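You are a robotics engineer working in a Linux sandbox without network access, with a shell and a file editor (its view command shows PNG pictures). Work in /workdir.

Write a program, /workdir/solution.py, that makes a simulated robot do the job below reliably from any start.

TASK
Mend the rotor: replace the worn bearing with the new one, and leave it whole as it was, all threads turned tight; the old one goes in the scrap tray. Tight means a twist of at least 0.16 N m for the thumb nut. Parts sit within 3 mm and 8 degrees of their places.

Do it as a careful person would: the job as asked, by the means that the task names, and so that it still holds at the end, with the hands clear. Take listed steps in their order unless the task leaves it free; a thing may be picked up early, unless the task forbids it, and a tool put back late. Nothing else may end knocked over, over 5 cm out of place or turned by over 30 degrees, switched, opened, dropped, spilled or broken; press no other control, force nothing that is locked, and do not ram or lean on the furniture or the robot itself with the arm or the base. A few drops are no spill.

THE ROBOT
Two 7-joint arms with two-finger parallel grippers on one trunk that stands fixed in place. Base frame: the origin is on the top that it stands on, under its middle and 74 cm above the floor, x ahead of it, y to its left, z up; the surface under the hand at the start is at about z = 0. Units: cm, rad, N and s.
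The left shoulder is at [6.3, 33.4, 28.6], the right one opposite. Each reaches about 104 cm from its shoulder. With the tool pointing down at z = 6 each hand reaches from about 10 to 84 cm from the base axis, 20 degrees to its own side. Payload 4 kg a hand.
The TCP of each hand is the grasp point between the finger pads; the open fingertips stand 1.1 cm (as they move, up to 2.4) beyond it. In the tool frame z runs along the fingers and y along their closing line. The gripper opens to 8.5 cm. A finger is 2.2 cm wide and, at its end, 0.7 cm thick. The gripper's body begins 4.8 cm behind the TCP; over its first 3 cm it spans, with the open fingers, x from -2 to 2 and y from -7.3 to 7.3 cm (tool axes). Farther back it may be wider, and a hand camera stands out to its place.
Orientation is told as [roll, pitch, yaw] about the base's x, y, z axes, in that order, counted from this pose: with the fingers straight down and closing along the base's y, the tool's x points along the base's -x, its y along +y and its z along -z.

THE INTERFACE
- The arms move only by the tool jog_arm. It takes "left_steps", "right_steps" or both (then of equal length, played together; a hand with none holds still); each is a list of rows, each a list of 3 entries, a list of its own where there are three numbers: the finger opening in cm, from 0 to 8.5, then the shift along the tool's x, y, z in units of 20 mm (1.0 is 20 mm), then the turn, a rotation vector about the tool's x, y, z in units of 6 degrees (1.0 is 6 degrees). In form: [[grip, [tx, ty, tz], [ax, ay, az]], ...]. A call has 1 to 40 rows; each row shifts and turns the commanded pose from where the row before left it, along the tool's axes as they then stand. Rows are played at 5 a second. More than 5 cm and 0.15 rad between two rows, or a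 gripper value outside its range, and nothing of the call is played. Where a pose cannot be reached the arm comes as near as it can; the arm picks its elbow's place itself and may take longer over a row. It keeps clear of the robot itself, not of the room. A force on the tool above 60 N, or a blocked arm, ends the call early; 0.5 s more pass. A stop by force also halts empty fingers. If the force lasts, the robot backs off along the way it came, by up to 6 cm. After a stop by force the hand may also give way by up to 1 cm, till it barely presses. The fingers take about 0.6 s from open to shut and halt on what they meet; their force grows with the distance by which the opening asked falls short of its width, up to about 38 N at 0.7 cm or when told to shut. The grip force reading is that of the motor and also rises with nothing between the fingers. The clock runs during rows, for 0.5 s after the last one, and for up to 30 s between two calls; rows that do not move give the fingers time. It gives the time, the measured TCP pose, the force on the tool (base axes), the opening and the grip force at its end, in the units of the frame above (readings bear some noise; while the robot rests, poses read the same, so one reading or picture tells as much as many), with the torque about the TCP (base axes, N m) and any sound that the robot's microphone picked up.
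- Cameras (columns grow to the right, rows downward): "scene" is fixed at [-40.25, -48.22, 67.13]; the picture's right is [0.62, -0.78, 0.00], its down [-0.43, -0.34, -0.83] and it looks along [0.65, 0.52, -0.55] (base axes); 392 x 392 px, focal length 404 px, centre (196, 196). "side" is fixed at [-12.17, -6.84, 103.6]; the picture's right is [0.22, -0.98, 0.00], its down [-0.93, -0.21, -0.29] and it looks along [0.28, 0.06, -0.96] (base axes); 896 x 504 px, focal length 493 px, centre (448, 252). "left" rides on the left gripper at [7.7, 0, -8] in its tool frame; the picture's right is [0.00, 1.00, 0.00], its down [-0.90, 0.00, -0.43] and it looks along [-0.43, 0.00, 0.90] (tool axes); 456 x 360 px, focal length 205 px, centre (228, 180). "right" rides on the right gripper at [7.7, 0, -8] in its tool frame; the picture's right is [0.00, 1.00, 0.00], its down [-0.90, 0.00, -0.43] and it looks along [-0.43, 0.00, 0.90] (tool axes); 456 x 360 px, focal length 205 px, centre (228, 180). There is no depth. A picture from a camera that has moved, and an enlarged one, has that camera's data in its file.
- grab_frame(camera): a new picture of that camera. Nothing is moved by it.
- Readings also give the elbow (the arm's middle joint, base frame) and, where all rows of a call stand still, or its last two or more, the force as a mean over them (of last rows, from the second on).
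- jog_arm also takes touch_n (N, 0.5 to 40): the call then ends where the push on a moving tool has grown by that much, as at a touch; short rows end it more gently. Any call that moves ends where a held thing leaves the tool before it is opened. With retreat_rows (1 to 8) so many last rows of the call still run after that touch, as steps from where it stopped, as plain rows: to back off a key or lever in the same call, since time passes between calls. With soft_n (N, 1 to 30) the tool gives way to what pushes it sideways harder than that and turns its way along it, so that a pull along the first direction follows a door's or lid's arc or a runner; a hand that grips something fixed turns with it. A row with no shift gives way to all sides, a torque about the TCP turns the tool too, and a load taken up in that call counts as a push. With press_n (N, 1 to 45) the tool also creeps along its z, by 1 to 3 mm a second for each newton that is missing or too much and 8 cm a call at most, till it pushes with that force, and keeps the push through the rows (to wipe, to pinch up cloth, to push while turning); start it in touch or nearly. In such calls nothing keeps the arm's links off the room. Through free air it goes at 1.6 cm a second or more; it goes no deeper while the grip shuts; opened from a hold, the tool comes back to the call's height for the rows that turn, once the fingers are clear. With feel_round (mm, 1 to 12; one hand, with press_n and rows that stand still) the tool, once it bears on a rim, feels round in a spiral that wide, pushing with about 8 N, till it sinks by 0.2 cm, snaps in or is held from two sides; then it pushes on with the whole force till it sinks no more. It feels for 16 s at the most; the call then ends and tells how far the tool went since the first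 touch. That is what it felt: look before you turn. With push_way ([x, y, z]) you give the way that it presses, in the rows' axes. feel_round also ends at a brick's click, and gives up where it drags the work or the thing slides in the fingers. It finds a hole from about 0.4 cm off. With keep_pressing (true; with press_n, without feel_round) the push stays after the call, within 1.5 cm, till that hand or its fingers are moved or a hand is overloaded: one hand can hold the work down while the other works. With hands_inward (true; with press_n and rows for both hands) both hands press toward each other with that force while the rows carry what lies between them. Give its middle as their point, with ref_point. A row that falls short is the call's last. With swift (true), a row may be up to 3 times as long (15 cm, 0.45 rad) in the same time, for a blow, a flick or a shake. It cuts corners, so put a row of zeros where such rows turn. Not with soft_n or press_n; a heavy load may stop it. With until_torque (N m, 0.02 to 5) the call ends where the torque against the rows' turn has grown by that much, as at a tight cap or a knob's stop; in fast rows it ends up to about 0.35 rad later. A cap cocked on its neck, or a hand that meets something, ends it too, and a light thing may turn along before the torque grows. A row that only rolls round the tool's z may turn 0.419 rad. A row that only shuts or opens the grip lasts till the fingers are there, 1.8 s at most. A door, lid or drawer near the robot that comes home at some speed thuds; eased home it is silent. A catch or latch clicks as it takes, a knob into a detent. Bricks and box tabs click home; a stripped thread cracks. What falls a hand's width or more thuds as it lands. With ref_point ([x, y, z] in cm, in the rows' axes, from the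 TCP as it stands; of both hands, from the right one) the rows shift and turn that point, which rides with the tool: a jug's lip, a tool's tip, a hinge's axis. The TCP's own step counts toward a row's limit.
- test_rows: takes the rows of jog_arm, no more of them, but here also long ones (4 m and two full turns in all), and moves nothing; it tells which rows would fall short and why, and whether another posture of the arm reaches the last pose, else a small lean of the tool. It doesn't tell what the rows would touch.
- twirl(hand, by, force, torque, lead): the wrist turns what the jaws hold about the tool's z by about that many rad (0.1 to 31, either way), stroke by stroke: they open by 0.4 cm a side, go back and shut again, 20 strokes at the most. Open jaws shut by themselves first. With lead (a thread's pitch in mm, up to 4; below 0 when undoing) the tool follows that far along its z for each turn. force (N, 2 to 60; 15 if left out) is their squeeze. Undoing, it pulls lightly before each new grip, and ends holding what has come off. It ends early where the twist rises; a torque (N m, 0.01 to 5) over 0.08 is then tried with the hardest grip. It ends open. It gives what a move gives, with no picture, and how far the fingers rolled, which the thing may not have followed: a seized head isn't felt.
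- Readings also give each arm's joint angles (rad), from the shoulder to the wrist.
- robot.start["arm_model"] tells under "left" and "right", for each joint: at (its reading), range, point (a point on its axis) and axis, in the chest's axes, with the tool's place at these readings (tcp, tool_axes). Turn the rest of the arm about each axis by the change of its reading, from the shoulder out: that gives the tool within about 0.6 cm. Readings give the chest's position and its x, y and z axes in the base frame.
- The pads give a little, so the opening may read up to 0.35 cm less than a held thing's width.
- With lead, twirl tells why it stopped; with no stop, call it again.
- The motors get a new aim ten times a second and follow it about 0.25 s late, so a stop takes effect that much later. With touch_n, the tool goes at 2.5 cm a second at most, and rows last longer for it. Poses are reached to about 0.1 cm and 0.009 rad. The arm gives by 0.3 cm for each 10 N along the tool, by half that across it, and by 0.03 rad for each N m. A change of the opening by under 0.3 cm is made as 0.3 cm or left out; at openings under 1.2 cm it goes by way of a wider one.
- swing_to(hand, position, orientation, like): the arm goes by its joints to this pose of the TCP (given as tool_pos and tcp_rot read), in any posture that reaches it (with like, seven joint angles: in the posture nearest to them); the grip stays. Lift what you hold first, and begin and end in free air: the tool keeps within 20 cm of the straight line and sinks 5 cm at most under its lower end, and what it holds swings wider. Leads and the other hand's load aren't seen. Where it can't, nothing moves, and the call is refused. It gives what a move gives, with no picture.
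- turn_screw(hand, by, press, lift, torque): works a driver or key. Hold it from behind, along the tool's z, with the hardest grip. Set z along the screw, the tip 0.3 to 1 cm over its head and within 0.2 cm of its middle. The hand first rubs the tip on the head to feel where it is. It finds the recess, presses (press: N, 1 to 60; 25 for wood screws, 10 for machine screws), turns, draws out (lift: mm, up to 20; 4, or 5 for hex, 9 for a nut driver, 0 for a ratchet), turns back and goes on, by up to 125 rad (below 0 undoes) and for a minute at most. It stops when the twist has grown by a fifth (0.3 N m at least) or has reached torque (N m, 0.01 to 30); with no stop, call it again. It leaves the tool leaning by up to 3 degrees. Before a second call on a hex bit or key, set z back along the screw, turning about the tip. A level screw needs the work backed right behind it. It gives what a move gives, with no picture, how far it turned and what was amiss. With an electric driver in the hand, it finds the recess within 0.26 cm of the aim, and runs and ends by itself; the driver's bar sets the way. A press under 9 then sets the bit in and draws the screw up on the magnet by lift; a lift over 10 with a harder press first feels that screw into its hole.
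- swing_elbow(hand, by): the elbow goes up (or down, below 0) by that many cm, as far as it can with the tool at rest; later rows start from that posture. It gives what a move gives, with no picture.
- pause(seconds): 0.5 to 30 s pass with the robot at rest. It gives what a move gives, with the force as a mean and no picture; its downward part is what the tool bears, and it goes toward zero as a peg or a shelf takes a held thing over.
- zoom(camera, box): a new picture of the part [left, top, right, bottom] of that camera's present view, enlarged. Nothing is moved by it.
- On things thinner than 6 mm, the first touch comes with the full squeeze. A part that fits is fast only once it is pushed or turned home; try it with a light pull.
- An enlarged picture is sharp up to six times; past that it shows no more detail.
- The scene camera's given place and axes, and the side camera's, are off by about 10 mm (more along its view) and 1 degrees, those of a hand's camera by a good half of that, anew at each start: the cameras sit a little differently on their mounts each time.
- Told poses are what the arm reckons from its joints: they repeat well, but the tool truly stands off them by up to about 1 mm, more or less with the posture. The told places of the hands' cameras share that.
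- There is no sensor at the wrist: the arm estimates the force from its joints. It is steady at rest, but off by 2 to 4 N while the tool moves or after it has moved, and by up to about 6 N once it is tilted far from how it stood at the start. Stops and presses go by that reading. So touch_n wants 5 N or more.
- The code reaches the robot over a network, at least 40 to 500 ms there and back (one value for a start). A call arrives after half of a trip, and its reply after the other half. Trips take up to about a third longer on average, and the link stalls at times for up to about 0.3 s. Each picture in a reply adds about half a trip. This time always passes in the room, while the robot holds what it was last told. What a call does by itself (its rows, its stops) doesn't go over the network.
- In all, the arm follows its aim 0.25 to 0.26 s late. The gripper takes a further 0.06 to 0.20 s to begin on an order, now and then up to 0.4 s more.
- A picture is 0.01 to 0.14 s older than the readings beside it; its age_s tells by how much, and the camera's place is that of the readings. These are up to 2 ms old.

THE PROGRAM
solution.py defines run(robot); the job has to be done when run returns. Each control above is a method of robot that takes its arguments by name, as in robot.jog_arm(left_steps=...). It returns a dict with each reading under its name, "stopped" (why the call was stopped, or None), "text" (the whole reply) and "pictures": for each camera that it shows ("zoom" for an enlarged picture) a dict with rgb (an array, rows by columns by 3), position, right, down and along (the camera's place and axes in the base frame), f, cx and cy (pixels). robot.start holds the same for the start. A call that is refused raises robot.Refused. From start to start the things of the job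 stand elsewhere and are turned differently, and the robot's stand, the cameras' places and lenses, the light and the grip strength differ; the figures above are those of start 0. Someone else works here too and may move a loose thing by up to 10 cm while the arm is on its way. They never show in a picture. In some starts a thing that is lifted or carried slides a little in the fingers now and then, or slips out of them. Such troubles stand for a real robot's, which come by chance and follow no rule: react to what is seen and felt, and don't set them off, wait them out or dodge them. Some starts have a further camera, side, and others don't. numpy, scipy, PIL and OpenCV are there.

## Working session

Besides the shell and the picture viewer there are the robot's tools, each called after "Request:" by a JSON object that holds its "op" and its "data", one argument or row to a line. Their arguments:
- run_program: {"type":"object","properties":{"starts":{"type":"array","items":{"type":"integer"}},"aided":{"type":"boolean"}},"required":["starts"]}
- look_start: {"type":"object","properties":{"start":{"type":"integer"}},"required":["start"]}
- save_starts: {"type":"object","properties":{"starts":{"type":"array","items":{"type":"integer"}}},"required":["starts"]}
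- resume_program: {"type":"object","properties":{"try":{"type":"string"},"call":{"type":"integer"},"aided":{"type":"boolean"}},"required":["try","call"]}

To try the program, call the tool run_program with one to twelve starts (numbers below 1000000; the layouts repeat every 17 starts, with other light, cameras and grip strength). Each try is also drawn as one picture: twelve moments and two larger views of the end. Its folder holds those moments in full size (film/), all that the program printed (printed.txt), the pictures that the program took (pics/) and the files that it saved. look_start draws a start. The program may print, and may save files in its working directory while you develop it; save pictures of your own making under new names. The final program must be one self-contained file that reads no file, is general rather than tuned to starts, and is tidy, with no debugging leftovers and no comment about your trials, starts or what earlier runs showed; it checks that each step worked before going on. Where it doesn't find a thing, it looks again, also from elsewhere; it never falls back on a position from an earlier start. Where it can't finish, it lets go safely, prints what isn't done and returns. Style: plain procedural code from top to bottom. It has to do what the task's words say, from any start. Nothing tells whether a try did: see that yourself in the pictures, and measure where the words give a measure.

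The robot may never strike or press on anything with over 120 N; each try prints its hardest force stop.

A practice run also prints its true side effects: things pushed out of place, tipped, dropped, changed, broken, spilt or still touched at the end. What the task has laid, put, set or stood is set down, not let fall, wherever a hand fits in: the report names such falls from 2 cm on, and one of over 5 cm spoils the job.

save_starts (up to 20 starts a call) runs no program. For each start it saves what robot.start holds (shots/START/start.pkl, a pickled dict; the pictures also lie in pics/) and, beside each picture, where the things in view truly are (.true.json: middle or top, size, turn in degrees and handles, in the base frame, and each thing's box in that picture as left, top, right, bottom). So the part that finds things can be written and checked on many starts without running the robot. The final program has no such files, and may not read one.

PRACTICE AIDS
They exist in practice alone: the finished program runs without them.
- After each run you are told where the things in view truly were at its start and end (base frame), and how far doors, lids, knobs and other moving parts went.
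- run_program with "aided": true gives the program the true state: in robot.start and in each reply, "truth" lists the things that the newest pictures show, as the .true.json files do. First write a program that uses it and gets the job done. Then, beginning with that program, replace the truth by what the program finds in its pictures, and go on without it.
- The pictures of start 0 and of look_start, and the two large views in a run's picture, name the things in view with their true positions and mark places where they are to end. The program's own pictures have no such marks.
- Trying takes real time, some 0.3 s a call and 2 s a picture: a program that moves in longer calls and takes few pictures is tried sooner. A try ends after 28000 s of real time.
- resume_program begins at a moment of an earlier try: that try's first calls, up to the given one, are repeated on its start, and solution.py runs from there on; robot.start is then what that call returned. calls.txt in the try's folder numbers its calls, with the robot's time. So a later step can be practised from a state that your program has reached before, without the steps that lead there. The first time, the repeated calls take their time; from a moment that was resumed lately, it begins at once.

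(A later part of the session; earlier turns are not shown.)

```bash
cd /workdir; cat src/c_plan.py
```

```text
# ---------------------------------------------------------------- room for the hand

def hand_spheres(opening):
    """Spheres (x, y, z, radius) in the tool frame that fill out the hand and the wrist."""
    tip, half = fingertip(opening), opening / 2
    spheres = [(0, 0, -9.5, 3.9), (0, 0, -13, 4.2), (8.3, 0, -9.3, 1.9), (5.5, 0, -10.5, 1.3), (-4.2, 0, -10, 2.2)]
    spheres += [(0, 0, z, 4.8) for z in (-17.5, -22, -26.5, -31)]
    for side in (-1, 1):
        spheres += [(x, side * (half + 0.35), tip - back, 0.6) for x in (-0.55, 0.55) for back in (0.6, 1.7, 2.8)]
        spheres += [(0, side * (half + 1.2), tip - 4.5, 1.6), (0, side * min(half + 2.0, 5.3), -4.8, 2.0),
                    (0, side * 3.2, -7.3, 2.3), (6, side * 2.6, -16, 2.1)]
    return np.array(spheres)


def part_spheres(name, yaw):
    """Spheres that fill out a part, from the middle of its top face."""
    part = PARTS[name]
    spheres = [(0, 0, -part.height / 2, part.radius)]
    if part.reach:
        radius = max(part.girth - 0.3, 0.9)
        spheres += [(*(heading(yaw) * along - UP * part.height / 2), radius)
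                    for along in np.linspace(radius - part.reach, part.reach - radius, 12)]
    return np.array(spheres)


def obstacles(job, skip):
    """All that is known to stand around, as upright slabs with round ends: (end, end, radius, foot, top)."""
    slabs = [((0, 0), (0, 0), 5.3, 0, 8.5), ((-9.3, 0), (4.3, 0), 2.8, 8.5, 10.5)]
    for hand, base in job.bases.items():
        slabs += [(base, base, 4.8, 0, 17), (base, base, 5.4, 17, 34 if hand == job.hand else 45)]
    if ROTOR not in skip and job.spindle is not None:
        slabs += [(job.spindle, job.spindle, radius, 0, top) for radius, top in ROTOR_SHAPE]
    for name, place in [*job.places.items(), *job.reserved.items()]:
        if name in skip or (ROTOR in skip and on_spindle(job, place)):
            continue
        if name == TRAY:
            along, across = heading(place.yaw) * TRAY_HALF[0], heading(place.yaw + 90) * TRAY_HALF[1]
            corners = place.face + np.array([along + across, along - across, -along - across, across - along])
            slabs += [(corners[index - 1], corners[index], 0.4, 0, TRAY_RIM) for index in range(4)]
        else:
            part, top = PARTS[name], place.face[2]
            arm = heading(place.yaw) * max(part.reach - part.girth, 0)
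            slabs += [(place.face, place.face, part.radius, top - part.height, top),
                      (place.face - arm, place.face + arm, part.girth, top - part.height, top)]
    return slabs


def on_spindle(job, place):
    return np.linalg.norm((place.face - job.spindle)[:2]) < 0.7


def gaps(job, points, skip, from_above=False):
    """The points' distances to the nearest obstacle; from above, heights don't count."""
    flat, height = points[..., 0] + 1j * points[..., 1], points[..., 2]
    mast = MAST_HEAD - MAST_FOOT
    share = np.clip((points - MAST_FOOT) @ mast / (mast @ mast), 0, 1)
    nearest = np.linalg.norm(points - MAST_FOOT - share[..., None] * mast, axis=-1) - 1.9
    for first, last, radius, foot, top in obstacles(job, skip):
        first, line = complex(*first[:2]), complex(*last[:2]) - complex(*first[:2])
        share = np.clip(((flat - first) / line).real, 0, 1) if line else 0
        beside = abs(flat - first - share * line) - radius
        over = np.full_like(beside, -99) if from_above else np.maximum(height - top, foot - height)
        nearest = np.minimum(nearest, np.where((beside > 0) & (over > 0), np.hypot(beside, over),
                                               np.maximum(beside, over)))
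    return nearest


def beyond(corners, points):
    """How far the points lie outside of the corners' outline as seen from above, and in which direction."""
    sides = spatial.ConvexHull(np.array(corners)[:, :2]).equations
    over = points[..., :2] @ sides[:, :2].T + sides[:, 2]
    return over.max(-1), sides[over.argmax(-1), :2]


def wrist_azimuth(job, pos, axes):
    return azimuth(pos - HAND_LENGTH * axes[..., 2] - job.bases[job.hand])


def pose_costs(job, pos, axes, opening, hold=None, skip=()):
    """How bad each of many poses is, by its room and by how near the arm comes to its limits, elbow up."""
    shoulder = at_height(job.bases[job.hand], SHOULDER_HEIGHT)
    wrist = pos - HAND_LENGTH * axes[:, :, 2]
    span, facing = np.linalg.norm(wrist - shoulder, axis=1), wrist_azimuth(job, pos, axes)
    slope = np.arcsin((wrist - shoulder)[:, 2] / span) + np.arccos(
        np.clip((UPPER_ARM ** 2 + span ** 2 - FOREARM ** 2) / (2 * UPPER_ARM * span), -1, 1))
    elbow = shoulder + UPPER_ARM * (heading(facing) * np.cos(slope)[:, None] + UP * np.sin(slope)[:, None])
    ahead, left = (wrist - elbow) / FOREARM, heading(facing + 90)
    turn = np.stack([np.cross(left, ahead), left, ahead], 1) @ axes  # of the hand against the forearm
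    swivel, bend = abs(azimuth(turn[:, :, 2])), np.degrees(np.arccos(np.clip(turn[:, 2, 2], -1, 1)))
    roll = abs(wrapped(azimuth(axes[:, :, 1]) + 90 - facing))

    spheres = hand_spheres(opening)
    if hold:
        load = part_spheres(hold.name, -hold.skew)
        load[:, :3] = hold.offset + load[:, :3] @ attitude(0, hold.tilt)
        spheres = np.vstack([spheres, load])
    forearm = wrist[:, None] + (elbow - wrist)[:, None] * np.array([0.2, 0.4, 0.6, 0.8, 1.0])[:, None]
    points = np.hstack([pos[:, None] + spheres[:, :3] @ axes.transpose(0, 2, 1), forearm])
    radii = np.append(spheres[:, 3], np.full(5, 4.5))
    room = (gaps(job, points, skip) - radii).min(1)

    cost = np.maximum(3 - room, 0) ** 2 / 3
    cost += np.maximum(np.maximum(28 - span, span - 67), 0) / 2 + np.maximum(abs(azimuth(turn[:, 2])) - 140, 0) / 12
    cost += np.maximum(25 - bend, 0) / 2 + np.maximum(swivel - 100, 0) / 10  # a straight wrist may flip over
    arm, idle = points[:, radii > 4.4], next(base for hand, base in job.bases.items() if hand != job.hand)
    cost += 2 * np.maximum(14.5 - np.linalg.norm((arm - idle)[..., :2], axis=-1).min(1), 0)
    cost += np.clip(beyond(job.indoors + job.table, arm)[0].max(1) + 2, 0, 15) ** 2 / 8  # a wall may stand there
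    cost += UNFIT * ((room < 0.15) | (span < 24.8) | (span > 72.3) | (abs(facing) > 165))
    cost += UNFIT * ((swivel > 150) | (bend > 114) | (roll > 169))
    if job.big_room is not None:
        beside = np.where(points[..., 2] - radii < 29, map_value(job, job.big_room, points) - radii, 99).min(1)
        cost += np.minimum(np.maximum(4 - beside, 0) ** 2 / 2, 30)
    return cost


def site_costs(job, hold, face, yaws, skip, loaded=False):
    """How bad it is to work on a part at that place with each of the yaws, going straight down and up."""
    pos, axes = hold_pose(hold, face, yaws)
    if ROTOR in skip and hold.name in (WORN, NEW) and not hold.tilt:
        return np.full(len(pos), UNFIT)  # a bearing sits so low that the palm has to lean past the spindle
    lifted = loaded or ROTOR not in skip
    stages = [(pos[:, 2], loaded), ((2 * pos[:, 2] + TRAVEL_HEIGHT) / 3, lifted), (0 * pos[:, 2] + TRAVEL_HEIGHT, lifted)]
    return np.max([pose_costs(job, np.column_stack([pos[:, :2], height]), axes, hold.width + FINGER_GAP,
                              hold if load else None, skip) for height, load in stages], 0)


def turns_to(job, pos, axes):
    """By how much the yaw has to change to get to the pose(s) without passing the wrist's stop."""
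    yaw, facing = yaw_and_tilt(job.axes)[0], wrist_azimuth(job, job.pos, job.axes)
    joint = np.degrees(reading(job, "joint angles")[6]) * job.senses[job.hand]
    roll = joint + wrapped(yaw - facing - joint)
    new_facing = wrist_azimuth(job, pos, axes)
    return new_facing - facing + wrapped(azimuth(axes[..., 1]) + 90 - new_facing) - roll


def find_route(job, pos, axes, then=()):
    """A clear way to the pose, as a list of poses, that the arm can follow and go on from; or None."""
    start = np.r_[job.pos, yaw_and_tilt(job.axes)]
    end = np.r_[pos, start[3] + turns_to(job, pos, axes), yaw_and_tilt(axes)[1]]
    share = np.linspace(0, 1, 25)
    bulges = [(0, 0)] + [(size, yaw) for size in (7, 14, 22, 30) for yaw in range(0, 360, 45)]
    routes = []
    for timing in np.clip([share, 2 * share, 2 * share - 1, 2 * share - 0.5], 0, 1):
        for size, yaw in bulges:
            progress = np.clip(0.5 + (share - 0.5) * (1 + size / 45), 0, 1)
            route = start + (end - start) * np.column_stack([progress, progress, share, timing, timing])
            route[:, :3] += size * heading(yaw) * np.minimum(1.3 * np.sin(np.pi * share), 1)[:, None]
            steps = np.diff(route, axis=0)
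            rows = np.maximum(np.linalg.norm(steps[:, :3], axis=1) / 4, np.linalg.norm(steps[:, 3:], axis=1) / 7.8)
            routes.append((route, np.r_[0, np.cumsum(rows + 1e-6)]))
    states = np.vstack([route for route, _ in routes])
    costs = pose_costs(job, states[:, :3], attitude(states[:, 3], states[:, 4]), job.held.width if job.held else 5.5,
                       job.held).reshape(len(routes), -1)
    worst = costs.max(1) - costs[:, [0, -1]].max(1)
    ranks = worst + 2 * costs.mean(1) + 0.08 * np.array([rows[-1] for _, rows in routes])
    if job.held:
        ranks += 0.2 * np.maximum(beyond(job.table, states)[0], 0).reshape(len(routes), -1).max(1)
    for index in [index for index in np.argsort(ranks) if worst[index] < 20][:3]:
        route, rows = routes[index]
        marks = np.linspace(0, rows[-1], int(rows[-1]) + 2)[1:]
        poses = [(state[:3], attitude(*state[3:]))
                 for state in np.column_stack([np.interp(marks, rows, column) for column in route.T])]
        if in_reach(job, poses[::-3][::-1] + list(then)):
            return poses
    return None


# ---------------------------------------------------------------- moving

def reading(job, name):
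    return np.array(job.reply[f"{job.hand}_{name}"], float)


def read_pose(job):
    job.pos = reading(job, "tool_pos")
    job.axes = Rotation.from_euler("xyz", reading(job, "tcp_rot")).as_matrix() @ attitude(180)


def rows_through(job, poses, step, turn):
    """Rows that lead the tool through the poses, each at most so long (cm) and turning so much (rad).

    The arm keeps its aim in whole tenths of a millimetre. So do the rows, or the rounding would add up.
    """
    pos, axes, rows = job.pos.round(2), job.axes, []
    for next_pos, next_axes in poses:
        spin = Rotation.from_matrix(axes.T @ next_axes).as_rotvec()
        count = int(max(np.linalg.norm(next_pos - pos) / step, np.linalg.norm(spin) / turn)) + 1
        for point in np.linspace(pos, next_pos, count + 1)[1:].round(2):
            rows.append([float(job.opening), (axes.T @ (point - pos) / 2).tolist(),
                         (np.degrees(spin) / count / 6).tolist()])
            pos, axes = point, axes @ Rotation.from_rotvec(spin / count).as_matrix()
    return rows


def in_reach(job, poses):
    rows = rows_through(job, poses, 15, 0.6)
    return "every row is in reach" in job.robot.test_rows(**{f"{job.hand}_steps": rows[:40]})["text"]


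def move(job, poses, step=4.5, turn=0.145, still=0, **guards):
    """Lead the tool through the poses; tells whether it got to the end."""
    rows = rows_through(job, poses, step, turn) + [[float(job.opening), [0, 0, 0], [0, 0, 0]]] * still
    job.pos, job.axes = poses[-1]
    for first in range(0, len(rows), 40):
        job.reply = job.robot.jog_arm(**{f"{job.hand}_steps": rows[first:first + 40]}, **guards)
        arrived = not job.reply["stopped"] and "out of reach" not in job.reply["text"]
        if not arrived:
            read_pose(job)
            break
    if job.held and (reading(job, "width") < 0.7 * job.held.width or "left the tool" in job.reply["text"]):
        raise Slipped
    if job.reply["stopped"] and not guards:
        job.bumps += 1
        if job.bumps > 3:
            raise Stuck("the hand keeps running into something")
    return arrived


def shift(job, by, **options):
    return move(job, [(job.pos + by, job.axes)], **options)


def set_fingers(job, opening):
    job.opening = opening
    shift(job, 0)


def rise(job, step=3.0):
    """Go straight up to the height of travel; tells whether the hand is about there."""
    top = at_height(job.pos, TRAVEL_HEIGHT)
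    if job.pos[2] < top[2] - 0.3:
        move(job, [(at_height(job.pos, min(job.pos[2] + 1.5, top[2])), job.axes), (top, job.axes)], step=step)
    return job.pos[2] > top[2] - 1.8


def lower(job, height):
    """Feel the way down to where the TCP should come to rest; tells how far above that it is held up."""
    push = 7
    for _ in range(6):
        before = job.pos[2]
        near = before < height + 0.75
        goal = at_height(job.pos, height - 0.6 if near else height + 0.5)
        if move(job, [(goal, job.axes)], step=0.13 if near else 0.5, touch_n=push - 2 * near):
            if near:
                break
        elif job.pos[2] < height + 0.2 or (push > 7 and job.pos[2] > before - 0.2):
            break
        else:
            push = 12
    return job.pos[2] - height


def swing(job, pos, axes, joints):
    """Go to the pose in the posture nearest to these joint angles, if the arm can."""
    turn = Rotation.from_matrix(axes @ attitude(180).T).as_euler("xyz")
    with suppress(job.robot.Refused):
        job.reply = job.robot.swing_to(hand=job.hand, position=pos.tolist(), orientation=turn.tolist(),
                                       like=[float(angle) for angle in joints])
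        read_pose(job)


def arm_at(job, joints):
    """By the arm's model: a point on each joint and then the TCP; each joint's axis and then the tool's three."""
    model = job.robot.start["arm_model"][job.hand]
    points = np.vstack([model["point"], model["tcp"]]) + job.robot.start["chest position"]
    lines = np.vstack([model["axis"], model["tool_axes"]])
    for index in range(6, -1, -1):
        turn = cv2.Rodrigues(lines[index] * (joints[index] - model["at"][index]))[0]
        points[index:] = points[index] + (points[index:] - points[index]) @ turn.T
        lines[index:] = lines[index:] @ turn.T
    return points, lines


def solve_joints(job, joints, pos, axes, free=True):
    """The joint angles at a pose close by, with the least change of the free joints, as the arm finds them."""
    for _ in range(3):
        points, lines = arm_at(job, joints)
        miss = np.r_[(pos - points[7]) / 100, Rotation.from_matrix(axes @ lines[7:]).as_rotvec()]
        rates = np.hstack([np.cross(lines[:7], points[7] - points[:7]) / 100, lines[:7]]).T * free
        joints = joints + rates.T @ np.linalg.solve(rates @ rates.T + 1e-4 * np.eye(6), miss)
    return joints


def elbow_stray(job, joints):
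    """How far the elbow is to one side of the line from shoulder to wrist."""
    points = arm_at(job, joints)[0] - job.bases[job.hand]
    return abs(points[3] @ heading(azimuth(points[5]) + 90))


def mend_posture(job):
    """Bring the elbow back up if it has strayed, by untwisting the upper arm, and the wrist if it has flipped over."""
    joints, pose = reading(job, "joint angles"), (job.pos, job.axes)
    if elbow_stray(job, joints) < 5 and joints[5] > 0:
        return
    for twist in np.linspace(joints[2], 0, 9):
        joints[2] = twist
        joints = solve_joints(job, joints, *pose, np.arange(7) != 2)
    if joints[5] > 0:
        return swing(job, *pose, joints)
    joints[4:] = wrapped(joints[4:] * [1, -1, 1] + [np.pi, 0, np.pi], 2 * np.pi)
    shift(job, 5 * UP)
    swing(job, job.pos, job.axes, joints)
    move(job, [pose])


def travel(job, route):
    """Follow a route, with a halt to mend the posture wherever the elbow would stray or the wrist flip."""
    while route:
        joints = reading(job, "joint angles")
        for count, pose in enumerate(route, 1):
            joints = solve_joints(job, joints, *pose)
            if count > 2 and (elbow_stray(job, joints) > 8 or joints[5] < 0):
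                break
        if not move(job, route[:count]):
            return False
        mend_posture(job)
        route = route[count:]
    return True


def go_to_best(job, pos, axes, costs, drop=0.0, hover=0.0, tries=10):
    """Travel to the best of the poses from which the tool can also sink by drop, and sink until hover is left."""
    if not rise(job):
        return None
    drop = np.broadcast_to(drop, len(pos))
    for index in np.argsort(costs + abs(turns_to(job, pos, axes)) / 150)[:tries]:
        if costs[index] >= UNFIT:
            break
        route = find_route(job, pos[index], axes[index], [(pos[index] - drop[index] * UP, axes[index])])
        if route and hover is None:
            return index
        if route and travel(job, route) and shift(job, min(hover - drop[index], 0) * UP):
            read_pose(job)
            return index
    return None


def approach(job, hold, face, yaws, skip, hover=None):
    """Go over a place, in two legs if need be, and tell the yaw chosen, or None. Without hover, only try it out."""
    yaws = np.atleast_1d(yaws)
    pos, axes = hold_pose(hold, face, yaws)
    above = np.column_stack([pos[:, :2], np.full(len(pos), TRAVEL_HEIGHT)])
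    costs = site_costs(job, hold, face, yaws, skip, loaded=bool(job.held) and ROTOR not in skip)
    index = go_to_best(job, above, axes, costs, TRAVEL_HEIGHT - pos[:, 2], hover)
    if index is None and hover is not None and costs.min() < UNFIT and look_down(job, face, 28):
        index = go_to_best(job, above, axes, costs, TRAVEL_HEIGHT - pos[:, 2], hover)
    return None if index is None else yaws[index]


def look_down(job, point, height=24, yaws=ALL_YAWS, back=3):
    """A wide picture that shows the point clear of the fingers; or None if the hand can't get there.

    An upright hand stands so many cm back from the point, a leaning one farther.
    """
    choices = [(at_height(point - (back - 0.35 * tilt + behind) * heading(yaw) + beside * heading(yaw + 90), height),
                attitude(yaw, tilt), 0.3 * np.hypot(behind, beside) + abs(tilt) / 15)
               for yaw in yaws for tilt in ([job.held.tilt] if job.held else [0, -25])
               for behind in (-4, 0, 7) for beside in (-14, -7, 0, 7, 14)]
    pos, axes, dislike = (np.array(column) for column in zip(*choices))
    if go_to_best(job, pos, axes, dislike + pose_costs(job, pos, axes, 5.5, job.held)) is None:
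        return None
    view = grab(job)
    view.pos, view.tool, view.opening = job.pos, job.axes, reading(job, "width")
    return view


def stand_aside(job):
    """Stretch the arm up over its base, leaning away from the rotor if that is close by."""
    shift(job, max(32 - job.pos[2], 0) * UP)
    base = job.bases[job.hand]
    facing = azimuth(job.spindle - base)
    start, yaw = wrist_azimuth(job, job.pos, job.axes), yaw_and_tilt(job.axes)[0]
    swivel = Rotation.from_euler("zyz", [-facing, -75, facing], degrees=True).as_matrix()
    blend = Slerp([0, 1], Rotation.from_matrix([job.axes, swivel @ attitude(yaw + facing - start)]))
    wrists = np.linspace(job.pos - HAND_LENGTH * job.axes[:, 2], at_height(base + 16 * heading(facing), 97), 11)
    way = [(wrist + HAND_LENGTH * axes[:, 2], axes)
           for wrist, axes in zip(wrists, blend(np.linspace(0, 1, 11)).as_matrix())]
    move(job, way[1:])
    joints = reading(job, "joint angles")
    job.parked[job.hand] = SimpleNamespace(way=way, joints=joints)
    if np.linalg.norm(job.spindle - base) < 14:
        sense = job.senses[job.hand]
        axes = attitude(facing, -90) @ Rotation.from_euler("z", -joints[6] * sense).as_matrix()
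        swing(job, at_height(base + 15.6 * heading(facing), 98), axes,
              [np.radians(facing) * sense, -0.44, 0, 0.52, 0, 1.49, joints[6]])


def use_hand(job, hand):
    job.hand = hand
    job.opening = min(float(reading(job, "width")), 8.5)
    read_pose(job)


def change_hands(job, hand):
    """Stand the other arm aside and get this one ready to work."""
    for other in job.bases:
        if other != hand and other not in job.parked:
            use_hand(job, other)
            stand_aside(job)
    if hand != job.hand:
        use_hand(job, hand)
    if hand in job.parked:
        parked = job.parked.pop(hand)
        if np.linalg.norm(job.pos - parked.way[-1][0]) > 10:
            swing(job, *parked.way[-1], parked.joints)
        move(job, parked.way[::-1])
```

```bash
cd /workdir; sed -n 1,330p src/d_job.py
```

```text
# ---------------------------------------------------------------- finding things and planning

def best_spots(job, views, name):
    spots = [(doubt + (0 if job.spindle is None else np.linalg.norm(place - job.spindle) / 60), place)
             for view in views for doubt, place in colour_spots(job, view, name)]
    return [place for doubt, place in sorted(spots, key=lambda spot: spot[0]) if doubt < 1.9]


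def search_views(job, middle):
    """Pictures from the fixed cameras, then from the hand at one point after another round the middle."""
    for camera in job.fixed_cameras:
        yield grab(job, camera)
    for aside in [np.zeros(3)] + [20 * heading(yaw) for yaw in (0, 60, 120, -60, -120)]:
        view = look_down(job, middle + aside, 34)
        if view:
            yield view


def find_rotor(job, views):
    spots = best_spots(job, views, NUT)
    if not spots:
        shift(job, max(38 - job.pos[2], 0) * UP)
        spots = next(filter(None, (best_spots(job, [view], NUT) for view in search_views(job, 20 * heading(0)))), None)
    if not spots:
        raise Stuck("the rotor's nut is nowhere to be seen")
    job.spindle = at_height(spots[0], 0)


def hand_cost(job, hand):
    """How badly a hand gets at the spindle and at the things on the table."""
    trial = supposing(job, hand=hand)
    sites = [(2, name, job.spindle + PARTS[name].top * UP) for name in (NUT, WASH, WORN)]
    sites += [(1, NEW, guesses[0]) for guesses in job.first_guesses.values() if guesses]
    total = np.linalg.norm(job.spindle - job.bases[hand]) / 100
    for weight, name, face in sites:
        costs = np.min([hold.dislike + site_costs(trial, hold, face, ALL_YAWS, [ROTOR]) for hold in HOLDS[name]], 0)
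        total += weight * (min(costs.min(), 20) + np.minimum(costs, 10).mean())
    return total


def fit_camera(job, sightings):
    """Fit the spindle's place and the way the hand's camera sits to the pixels at which the nut was seen."""
    def misses(x):
        job.mount_fault[job.hand] = x[:6]
        nut = np.append(x[6:], SPINDLE_TOP)
        seen = [(project(job, view, nut) - pixel) / view.f * np.linalg.norm(nut - view.origin) / 0.04
                for view, pixel in sightings]
        return np.concatenate(seen + [x[:3] / 0.6, x[3:6] / 0.01])

    fit = optimize.least_squares(misses, np.r_[np.zeros(6), job.spindle[:2]], loss="soft_l1", f_scale=2)
    job.mount_fault[job.hand], job.spindle = fit.x[:6], np.append(fit.x[6:], 0)


def sight_nut(job, sightings, search):
    face = at_height(job.spindle, SPINDLE_TOP)
    view = close_up(job, face, search + 2)
    face = find_face(job, view, NUT, face, search)
    if face is not None:
        sightings.append((view, project(job, view, face)))
        fit_camera(job, sightings)


def survey(job):
    """Look at the rotor from all round, first from high up, then from close by."""
    facing = azimuth(job.spindle - job.bases[job.hand])
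    side = np.sign(reading(job, "joint angles")[6] * job.senses[job.hand]) or 1
    sectors = [facing + side * middle + np.array([0, -15, 15]) for middle in (120, 0, -120)]
    sightings = []
    job.opening = 6.0
    shift(job, max(36 - job.pos[2], 0) * UP)
    for yaws in sectors:
        view = look_down(job, job.spindle, 36, yaws, back=0)
        if view is None:
            continue
        job.overviews.append(view)
        spots = best_spots(job, [view], NUT)
        if spots and not sightings:
            job.spindle = at_height(spots[0], 0)
        sight_nut(job, sightings, 1.5)
    if not sightings:
        raise Stuck("the nut isn't where it seemed to be")
    update_map(job)
    for yaws, along in zip(sectors[::-1], (4, -4, 0)):
        for hold in HOLDS[NUT]:
            face = at_height(job.spindle, SPINDLE_TOP)
            yaw = approach(job, hold, face + 3 * UP, np.r_[yaws, yaws[0] - 30, yaws[0] + 30], [ROTOR], 0)
            if yaw is not None:
                sight_nut(job, sightings, 1.0)
                if approach(job, hold, face + 0.4 * UP - along * heading(yaw), yaw, [ROTOR], 0) is not None:
                    sight_nut(job, sightings, 1.0)
                break
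    if len(sightings) < 4:
        raise Stuck("the nut can't be seen from enough sides")
    for name in STACK + [WORN]:
        face = at_height(job.spindle, PARTS[name].top)
        yaw = arm_yaw(job, job.overviews, name, face) if PARTS[name].reach else 0
        job.places[name], job.seats[name] = SimpleNamespace(face=face, yaw=yaw), SimpleNamespace(face=face, yaw=yaw)
    job.seats[NEW] = job.seats[WORN]


def recognise(job, view, name, guess, search, yaw):
    """The place of a thing that lies within so many cm of the guess in a picture of the hand's camera, or None."""
    if name == TRAY:
        return tray_outline(job, view, guess)
    face = find_face(job, view, name, at_height(guess, PARTS[name].height), search)
    if face is None:
        return None
    return SimpleNamespace(face=face, yaw=arm_yaw(job, [view], name, face, yaw) if PARTS[name].reach else 0)


def locate(job, name, guesses, yaw=0):
    """Find a thing on the table: over each guess first, then wherever any camera shows it.

    The ends of a spray arm look alike; it is taken to point about as it last did.
    """
    def over(guess):
        for back, turns in ((3, ALL_YAWS), (7, ALL_YAWS[3:-2])):
            view = look_down(job, guess, back=back, yaws=yaw_and_tilt(job.axes)[0] + turns)
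            place = view and recognise(job, view, name, guess, 13, yaw)
            if view and not job.held:
                job.overviews.append(view)
            if place:
                if name != TRAY and np.linalg.norm((place.face - job.spindle)[:2]) < 2.5:
                    place.face = job.seats[name].face
                job.places[name] = place
                return True
        return False

    job.places.pop(name, None)
    if any(over(guess) for guess in guesses[:2]):
        return
    for view in search_views(job, guesses[0] if guesses else job.spindle):
        if name == TRAY or PARTS[name].colour:
            guesses = best_spots(job, [view], name)
        else:
            place = view.camera == job.hand and recognise(job, view, name, job.pos, 22, yaw)
            guesses = [place.face] if place else []
        if any(over(guess) for guess in guesses[:1]):
            return
    raise OutOfReach(f"the {name} is nowhere to be seen")


def yaws_for(hold, place):
    return np.array([place.yaw + hold.skew]) if PARTS[hold.name].reach else ALL_YAWS


def tray_place(job):
    return SimpleNamespace(face=at_height(job.places[TRAY].face, TRAY_FLOOR + PARTS[WORN].height), yaw=0)


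def hold_cost(job, hold, place, skip):
    return hold.dislike + site_costs(job, hold, place.face, yaws_for(hold, place), skip).min()


def choose_hold(job, name, place, skip):
    """The best way to hold a part at that place, with a strong liking for the way that is in use."""
    liked = job.held or job.holds.get(name)
    holds = sorted(HOLDS[name], key=lambda hold: hold_cost(job, hold, place, skip) - DETOUR * (hold is liked))
    for from_close_by in (False, True):
        if from_close_by:
            look_down(job, place.face, 28)
        for hold in holds:
            if approach(job, hold, place.face, yaws_for(hold, place), skip) is not None:
                return hold
    raise OutOfReach(f"the hand can't get at the {name}")


def choose_strokes(job):
    """The way to hold the nut and the range of yaws through which the hand can turn it."""
    face, best = job.seats[NUT].face, (0, None)
    for hold in HOLDS[NUT]:
        yaws = azimuth(job.spindle - job.bases[job.hand]) + np.arange(-180, 181, 10)
        costs = site_costs(job, hold, face, yaws, [ROTOR])
        runs, count = ndimage.label(costs < 6)
        if not count:
            continue
        run = yaws[runs == np.bincount(runs[runs > 0]).argmax()]
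        run = run[max(len(run) - 23, 0) // 2:][:23]
        middle = approach(job, hold, face, run[len(run) // 4:len(run) - len(run) // 4:2], [ROTOR])
        if middle is None:
            continue
        pos, axes = hold_pose(hold, face, middle)
        route = find_route(job, at_height(pos, TRAVEL_HEIGHT), axes)[::-4][::-1] + [(pos, axes)]
        ends = []
        for end in (run[0], run[-1]):
            while abs(end - middle) > 5 and not in_reach(
                    job, route + [hold_pose(hold, face, yaw) for yaw in np.linspace(middle, end, 12)]):
                end -= 10 * np.sign(end - middle)
            ends.append(end)
        merit = ends[1] - ends[0] - 15 * hold.dislike
        if merit > best[0]:
            best = merit, (hold, ends)
        if merit >= 150:
            break
    if not best[1]:
        raise Stuck("the hand has no room to turn the nut")
    job.holds[NUT], job.stroke = best[1]


def feel_table(job, point):
    """Touch down with the shut fingers; tells whether the table reaches the point, or None if the hand doesn't."""
    place = SimpleNamespace(face=at_height(point, PARTS[RING].height))
    job.opening = 0
    for hold in HOLDS[RING][:2]:
        if hold_cost(job, hold, place, STACK) < 8 and approach(job, hold, place.face, ALL_YAWS, STACK, 2.0) is not None:
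            found = lower(job, hold_pose(hold, place.face, 0)[0][2] + 0.03) > -0.35
            rise(job)
            return found
    return None


def rate_spots(job, name, holds):
    """Places and yaws for a part on bare table, and how bad each is for the room around it and for these holds."""
    part, spheres, later = PARTS[name], part_spheres(name, 0), supposing(job, reserved=job.spots)
    faces = level_grid(at_height(job.spindle, part.height), 40, 2).reshape(-1, 3)
    faces = faces[map_value(job, job.bare_room, faces) > part.radius + 1]
    yaws = ALL_YAWS if part.reach else np.zeros(1)
    faces, yaws = np.repeat(faces, len(yaws), 0), np.tile(yaws, len(faces))
    outline = faces[:, None] + heading(yaws)[:, None] * spheres[:, :1]
    room = np.minimum(gaps(later, outline, [name], from_above=True), map_value(job, job.bare_room, outline) + 1.5)
    room = (np.minimum(room, np.linalg.norm(outline - job.spindle, axis=-1) - 7) - spheres[:, 3]).min(1)
    faces, yaws, room = faces[room > 2.2], yaws[room > 2.2], room[room > 2.2]
    leeway = gaps(supposing(job, places=job.seats), faces, [], from_above=True)
    costs = np.maximum(5 - room, 0) ** 2 / 3 + np.maximum(13 - leeway, 0) / 2
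    costs += np.linalg.norm(faces - job.spindle, axis=1) / 12
    for hold in holds:
        skews = [hold.skew] if part.reach else ALL_YAWS[::3]
        costs += np.min([site_costs(later, hold, faces, yaws + skew, [name], loaded=True) for skew in skews], 0)
    return faces, yaws, costs


def can_bring(job, hold, spot):
    return approach(supposing(job, held=hold), hold, spot.face, yaws_for(hold, spot), [hold.name]) is not None


def choose_spot(job, name):
    """Set aside a piece of table for a part. Where the table's edge isn't known, an empty hand feels for it."""
    holds = [hold for hold in HOLDS[name] if hold is job.holds[name] or hold is job.held]
    faces, yaws, costs = rate_spots(job, name, holds)
    for _ in range(30):
        outside, outward = beyond(job.table, faces)
        outside += PARTS[name].radius + 0.5
        totals = costs + np.where(outside > 0, UNFIT if job.held else 1 + outside / 6, 0)
        for edge, direction in job.edges:
            totals += UNFIT * (outside > 0) * ((faces - edge) @ direction > 0.3 * np.linalg.norm(faces - edge, axis=1))
        if not len(totals) or totals.min() >= UNFIT:
            break
        best = totals.argmin()
        spot, direction = SimpleNamespace(face=faces[best], yaw=yaws[best]), np.append(outward[best], 0)
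        point = spot.face + direction * (PARTS[name].radius + 4.5)
        if not job.held:
            approach(job, holds[0], job.seats[name].face, yaws_for(holds[0], job.seats[name]), [ROTOR], 99)
        reachable = all(can_bring(job, hold, spot) for hold in holds)
        if reachable and outside[best] <= 0:
            job.spots[name] = spot
            return
        found = feel_table(job, point) if reachable else None
        near = np.linalg.norm(faces - spot.face, axis=1) < 5
        if not reachable:
            costs[near & (abs(wrapped(yaws - spot.yaw)) < 40)] = UNFIT
        elif found is None:
            costs[near & (outside > 0)] = UNFIT
        elif found:
            job.table += list(point - 2 * direction + heading(ALL_YAWS[::6]))
        else:
            job.edges.append((spot.face - 2 * direction, direction))
    raise Stuck(f"there is no room to lay down the {name}")


def plan(job):
    for name in (NEW, TRAY):
        locate(job, name, best_spots(job, job.overviews, name) or job.first_guesses[name])
    update_map(job)
    feet = [(np.zeros(3), 5), (job.spindle, 4), (job.places[NEW].face, 2), (job.places[TRAY].face, 3.5)]
    for middle, radius in feet + [(base, 4.5) for base in job.bases.values()]:
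        job.table += list(middle + radius * heading(ALL_YAWS[::3]))
    for name in (WASH, RINSE, RING, SPACER, WORN, NEW):
        job.holds[name] = choose_hold(job, name, job.seats[name], [ROTOR])
    for name in (WASH, RINSE):
        hold, seat = job.holds[name], job.seats[name]
        yaws = seat.yaw + np.array([0, -3, 3])  # an arm that touches the robot goes back on a little clear of it
        seat.yaw = yaws[(site_costs(job, hold, seat.face, yaws + hold.skew, [ROTOR], loaded=True) >= UNFIT).argmin()]
    choose_strokes(job)
    for name in (WASH, RINSE, NUT, RING, SPACER):
        choose_spot(job, name)


# ---------------------------------------------------------------- handling the parts

def grip(job, hold):
    """Shut the fingers; tells whether they have the part between them."""
    set_fingers(job, 0)
    if abs(reading(job, "width") - hold.width) < 0.4:
        job.held = hold
    else:
        set_fingers(job, hold.width + FINGER_GAP)
    return bool(job.held)


def let_go(job):
    """Open the fingers where the part rests, and note its place."""
    hold, job.held = job.held, None
    job.places[hold.name] = SimpleNamespace(face=job.pos + job.axes @ hold.offset,
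                                            yaw=yaw_and_tilt(job.axes)[0] - hold.skew)
    set_fingers(job, hold.width + FINGER_GAP)


def pick(job, name):
    """Go down on a part, grip it and lift it clear; tells whether that worked."""
    part, place = PARTS[name], job.places[name]
    mounted = on_spindle(job, place)
    skip = [ROTOR if mounted else name]
    hold = choose_hold(job, name, place, skip)
    job.opening = hold.width + FINGER_GAP
    yaw = approach(job, hold, place.face, yaws_for(hold, place), skip, 3.2)
    if yaw is None:
        hold.dislike += DETOUR / 2 + 1
        return False
    face = place.face
    if not mounted:
        face = find_face(job, close_up(job, face, part.radius + 1.5), name, at_height(face, part.height), 1.5)
        if face is None:
            return False
        face[2] = max(face[2], part.height)
    if part.reach:
        yaw = arm_yaw(job, [grab(job)], name, face, place.yaw, 12) + hold.skew
    pos, axes = hold_pose(hold, face, yaw)
    move(job, [(pos + 2.6 * UP, axes)])
    move(job, [(pos, axes)], step=0.5, touch_n=9)
    if job.pos[2] > pos[2] + 0.4 or not grip(job, hold):
```

```bash
cd /workdir; sed -n 330,660p src/d_job.py
```

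```text
    if job.pos[2] > pos[2] + 0.4 or not grip(job, hold):
        return False
    if not rise(job, 1.5 if mounted else 3.0):
        hold.dislike += DETOUR / 2 + 1
        lower(job, pos[2])
        let_go(job)
    return bool(job.held)


def take(job, name):
    """Get a part into the hand from the spindle or the table, looking for it anew after a miss."""
    if name not in job.places:
        locate(job, name, [])
    for attempt in range(6):
        place = job.places[name]
        if undo_nut(job) if name == NUT and on_spindle(job, place) else pick(job, name):
            del job.places[name]
            return
        if attempt or not on_spindle(job, place):
            locate(job, name, [place.face], place.yaw)
    raise OutOfReach(f"the {name} can't be gripped")


def set_down(job, place, skip):
    """Set the held part down at a place; tells whether it came to rest there."""
    hold = job.held
    yaw = approach(job, hold, place.face, yaws_for(hold, place), skip, 3.3)
    if yaw is None or not -0.5 < lower(job, hold_pose(hold, place.face, yaw)[0][2]) < PARTS[hold.name].bite:
        return False
    let_go(job)
    rise(job)
    return True


def lay_aside(job):
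    """Lay the held part on the table, where it can be taken in the way that is needed next."""
    name = job.held.name
    if job.held is not job.holds[name]:
        job.spots.pop(name, None)
    for _ in range(4):
        if name not in job.spots:
            choose_spot(job, name)
        if set_down(job, job.spots[name], [name]):
            return True
        taken = job.spots.pop(name).face
        grid = level_grid(job.spindle, MAP_HALF, MAP_STEP)
        job.bare_room = np.minimum(job.bare_room, np.maximum(np.linalg.norm(grid - taken, axis=-1) - 6, 0))
    raise Stuck(f"the {name} can't be laid down")


def scrap(job):
    """Lay the held bearing in the tray; tells whether it is seen to lie there."""
    locate(job, TRAY, [job.places[TRAY].face])
    job.holds[WORN] = choose_hold(job, WORN, tray_place(job), [])
    if job.held is not job.holds[WORN] or not set_down(job, tray_place(job), []):
        return False
    laid = job.places[WORN].face
    locate(job, TRAY, [laid])
    tray = job.places[TRAY]
    face = find_face(job, job.overviews[-1], WORN, tray_place(job).face, 5)
    if face is not None and (abs((face - tray.face) @ heading(tray.yaw + np.array([0, 90])).T) < TRAY_HALF - 1.5).all():
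        return True
    locate(job, WORN, [laid])
    return False


def centre_over_spindle(job, yaws):
    """Bring the held part over the spindle by sight; tells whether it still sits in the fingers as it should."""
    hold = job.held
    if hold is not job.holds[hold.name] or approach(job, hold, job.seats[hold.name].face, yaws, [ROTOR], 99) is None:
        return False
    expected = job.pos + job.axes @ hold.offset
    face = find_face(job, close_up(job, expected, PARTS[hold.name].radius + 1), hold.name, expected, 1.0)
    if face is None or np.linalg.norm(face - expected) > 0.3:
        return False
    goal = at_height(job.spindle, SPINDLE_TOP + PARTS[hold.name].height + 0.8)
    return shift(job, goal - (face + expected) / 2, step=2.0)


def slide_on(job, face, slack):
    """Slide the held part down the spindle, feeling round if it is held up; tells whether its top got to face."""
    height = hold_pose(job.held, face, 0)[0][2]
    if lower(job, height) > slack:
        shift(job, 0, press_n=8, feel_round=3, push_way=(-UP @ job.axes).tolist())
        read_pose(job)
        lower(job, height)
    return -0.5 < job.pos[2] - height < slack


def mount(job):
    """Put the held part on its seat; tells whether it got there. A hold that keeps failing is given up."""
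    hold, seat = job.held, job.seats[job.held.name]
    job.holds[hold.name] = choose_hold(job, hold.name, seat, [ROTOR])
    if centre_over_spindle(job, yaws_for(hold, seat)) and slide_on(job, seat.face, 0.6):
        let_go(job)
        return rise(job)
    hold.dislike += DETOUR / 2 + 1
    job.holds[hold.name] = choose_hold(job, hold.name, seat, [ROTOR])
    return False


def find_again(job):
    """Look for the part that has slipped from the fingers, unless it must have slid back down the spindle."""
    name, yaw = job.held.name, yaw_and_tilt(job.axes)[0] - job.held.skew
    print(f"The {name} has slipped from the fingers.")
    last = SimpleNamespace(face=job.pos + job.axes @ job.held.offset, yaw=yaw)
    job.held = None
    set_fingers(job, 6.0)
    if on_spindle(job, last) and last.face[2] < SPINDLE_TOP + PARTS[name].height + 1:
        job.places[name] = SimpleNamespace(face=job.seats[name].face, yaw=yaw)
    else:
        locate(job, name, [last.face], yaw)


def carry(job, name, deliver):
    """Take a part and deliver it. After a slip it is looked for, after a miss laid down, and then taken anew."""
    for _ in range(8):
        try:
            take(job, name)
            if deliver(job):
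                return
            if job.held:
                lay_aside(job)
        except Slipped:
            find_again(job)
    raise Stuck(f"the {name} didn't get to its place")


def fitted(job):
    """The parts that are on the spindle above the bearing, from the top down."""
    return [name for name in STACK if name in job.places and on_spindle(job, job.places[name])]


def carry_anyhow(job, name, deliver):
    """Carry a part. If it has got under the spray arms, take them off for as long as it takes to fetch it."""
    try:
        if deliver is not lay_aside or name in fitted(job):
            carry(job, name, deliver)
    except OutOfReach:
        others = fitted(job)
        if job.held or name in others or not others:
            raise
        for other in others + [name]:
            carry(job, other, lay_aside)
        if deliver is not lay_aside:
            for other in others[::-1]:
                carry(job, other, mount)
            carry(job, name, deliver)


# ---------------------------------------------------------------- the nut

def turn_hand(job, face, start, end, **guards):
    """Turn the hand about the spindle between two yaws; a held nut follows its thread. Tells the yaw reached."""
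    hold = job.holds[NUT]
    lead = PITCH / 360 if job.held else 0
    yaws = np.linspace(start, end, int(abs(end - start) / (8 if hold.tilt else 14)) + 2)
    poses = [hold_pose(hold, face + UP * lead * (yaw - start), yaw) for yaw in yaws]
    if not move(job, poses, turn=0.145 if hold.tilt else 0.4, **guards):
        end = (start + end) / 2 + wrapped(yaw_and_tilt(job.axes)[0] - (start + end) / 2)
    face += UP * lead * (end - start)
    return end


def nut_is_free(job):
    """Pull lightly at the held nut."""
    pos, before = job.pos, reading(job, "contact_force")[2]
    shift(job, 0.35 * UP, still=2)
    free = reading(job, "contact_force")[2] > min(before, 0) - 5
    free = free and shift(job, 0.8 * UP, step=0.3, touch_n=10)
    if not free:
        move(job, [(pos, job.axes)])
    return free


def undo_nut(job):
    """Turn the nut off stroke by stroke and keep hold of it; tells whether the fingers found it."""
    hold, (first, last) = job.holds[NUT], job.stroke
    face = job.seats[NUT].face + UP * PITCH * job.nut_turns
    job.opening = hold.width + FINGER_GAP
    if approach(job, hold, face, (first + last) / 2, [ROTOR], 2.0) is None:
        raise Stuck("the hand can't get at the nut")
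    turn_hand(job, face + 2 * UP, (first + last) / 2, first)
    move(job, [hold_pose(hold, face, first)], step=0.5, touch_n=9)
    while job.nut_turns < 10:
        if not grip(job, hold):
            return False
        yaw = turn_hand(job, face, first, last)
        job.nut_turns += (yaw - first) / 360
        if nut_is_free(job):
            return True
        let_go(job)
        turn_hand(job, face, yaw, first)
    raise Stuck("the nut doesn't come off")


def start_nut(job):
    """Set the held nut on the spindle and turn it until the thread has caught; tells whether it has."""
    hold, (first, last) = job.held, job.stroke
    if not centre_over_spindle(job, last):
        return False
    for _ in range(1 + int(720 / (last - first))):
        if not slide_on(job, job.seats[NUT].face + UP * PITCH * job.nut_turns, 0.35):
            return False
        shift(job, -0.2 * UP)
        yaw = turn_hand(job, job.pos + job.axes @ hold.offset, last, first, until_torque=0.5)
        shift(job, 0.2 * UP)
        if not nut_is_free(job):
            let_go(job)
            return True
        turn_hand(job, job.pos + job.axes @ hold.offset, yaw, last)
    return False


def tighten_nut(job):
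    """Run the nut down and nip it up until it is felt to bear a firm twist."""
    hold, (first, last) = job.holds[NUT], job.stroke
    face = at_height(job.spindle, job.places[NUT].face[2])
    yaw = (first + last) / 2 + wrapped(yaw_and_tilt(job.axes)[0] - (first + last) / 2)
    turns, nips, firm = 0, 0, 0
    while turns < job.nut_turns + 2:
        if yaw < first + 8:
            yaw = turn_hand(job, face, yaw, last)
        if not grip(job, hold):
            raise Stuck("the nut can't be gripped")
        goal = yaw - 8 if nips else first
        guards = {} if nips else {"until_torque": float(np.clip(reading(job, "grasp_force") / 100, 0.22, 0.35))}
        reached = turn_hand(job, face, yaw, goal, still=2, **guards)
        face[2] = max(face[2], SPINDLE_TOP)
        turns, yaw, twist = turns + (yaw - reached) / 360, reached, reading(job, "moment")[2]
        let_go(job)
        twist -= reading(job, "moment")[2]
        firm += twist > 0.22
        if firm >= 2:
            return
        if twist > 0.15 or reached != goal:
            nips = 5
        elif nips:
            nips -= 1
            firm *= nips > 0
    raise Stuck("the nut isn't felt to be tight")


def check_rotor(job):
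    """Look whether the nut is down where it was and both arms point as they did."""
    face = job.seats[NUT].face
    view = look_down(job, job.spindle, 24, back=-4)
    if view:
        seen = find_face(job, close_up(job, face, 3), NUT, face, 1.0)
        if seen is None or np.linalg.norm(seen - face) > 0.2:
            raise Stuck("the nut isn't seen down on its seat")
        for name in (RINSE, WASH):
            seat = job.seats[name]
            if abs(arm_yaw(job, [view], name, seat.face, seat.yaw, 20) - seat.yaw) > 7:
                raise Stuck(f"the {name} doesn't point as it did")


# ---------------------------------------------------------------- the job

def new_job(robot):
    start = robot.start
    job = SimpleNamespace(robot=robot, reply=start, hand="right", held=None, bumps=0, bases={}, senses={}, parked={},
                          lenses={}, white={}, mount_fault={}, overviews=[], big_room=None, bare_room=None, table=[],
                          indoors=[], edges=[], spindle=None, places={}, seats={}, spots={}, reserved={}, holds={}, stroke=None,
                          nut_turns=0.0, fixed_cameras=[name for name in ("scene", "side") if name in start["pictures"]])
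    for hand in ("left", "right"):
        use_hand(job, hand)
        model, lens = start["arm_model"][hand], make_view(job, start["pictures"][hand], hand)
        job.bases[hand] = at_height(np.add(model["point"][0], start["chest position"]), 0)
        job.senses[hand] = np.sign(model["axis"][0][2])
        lens.origin, lens.axes = job.axes.T @ (lens.origin - job.pos), job.axes.T @ lens.axes
        job.lenses[hand] = lens
        for point in (job.bases[hand], reading(job, "elbow"), job.pos):
            job.indoors += list(point + 5 * heading(ALL_YAWS[::3]))
    job.indoors += [MAST_HEAD] + [np.array(start["pictures"][camera]["position"]) for camera in job.fixed_cameras]
    return job


def get_ready(job):
    views = [make_view(job, picture, camera) for camera, picture in job.robot.start["pictures"].items()]
    find_rotor(job, views)
    job.first_guesses = {name: best_spots(job, views, name) for name in (NEW, TRAY)}
    for hand in sorted(job.bases, key=lambda hand: hand_cost(job, hand)):
        change_hands(job, hand)
        try:
            survey(job)
            return plan(job)
        except Stuck as trouble:
            print(f"With the {hand} hand {trouble}.")
            job.spots.clear()
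            job.holds.clear()
    raise Stuck("neither hand can do the job")


def give_up(job):
    """Lay down what is in the hand, if there is room for it, and draw the hand back."""
    job.bumps = min(job.bumps, 3)
    try:
        if job.held:
            lay_aside(job)
    except Slipped:
        job.held = None
    except Stuck:
        print(f"The {job.held.name} stays in the hand.")
    with suppress(Stuck, Slipped):
        rise(job)


def run(robot):
    job = new_job(robot)
    steps = [("find the things and plan", get_ready)]
    steps += [(f"take off the {name}", carry_anyhow, name, lay_aside) for name in STACK]
    steps += [(f"put the {WORN} in the {TRAY}", carry, WORN, scrap)]
    steps += [(f"fit the {name}", carry_anyhow, name, mount) for name in [NEW] + STACK[:0:-1]]
    steps += [("start the thumb nut", carry_anyhow, NUT, start_nut), ("tighten the thumb nut", tighten_nut),
              ("check the rotor", check_rotor)]
    for index, (_, action, *details) in enumerate(steps):
        try:
            action(job, *details)
        except (Stuck, Slipped, robot.Refused) as trouble:
            print(f"Stopped: {str(trouble) or 'a part has slipped'}.")
            print("Not done:", "; ".join(step[0] for step in steps[index:]) + ".")
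            give_up(job)
            return
    print("The rotor is mended and the worn bearing lies in the scrap tray.")
```

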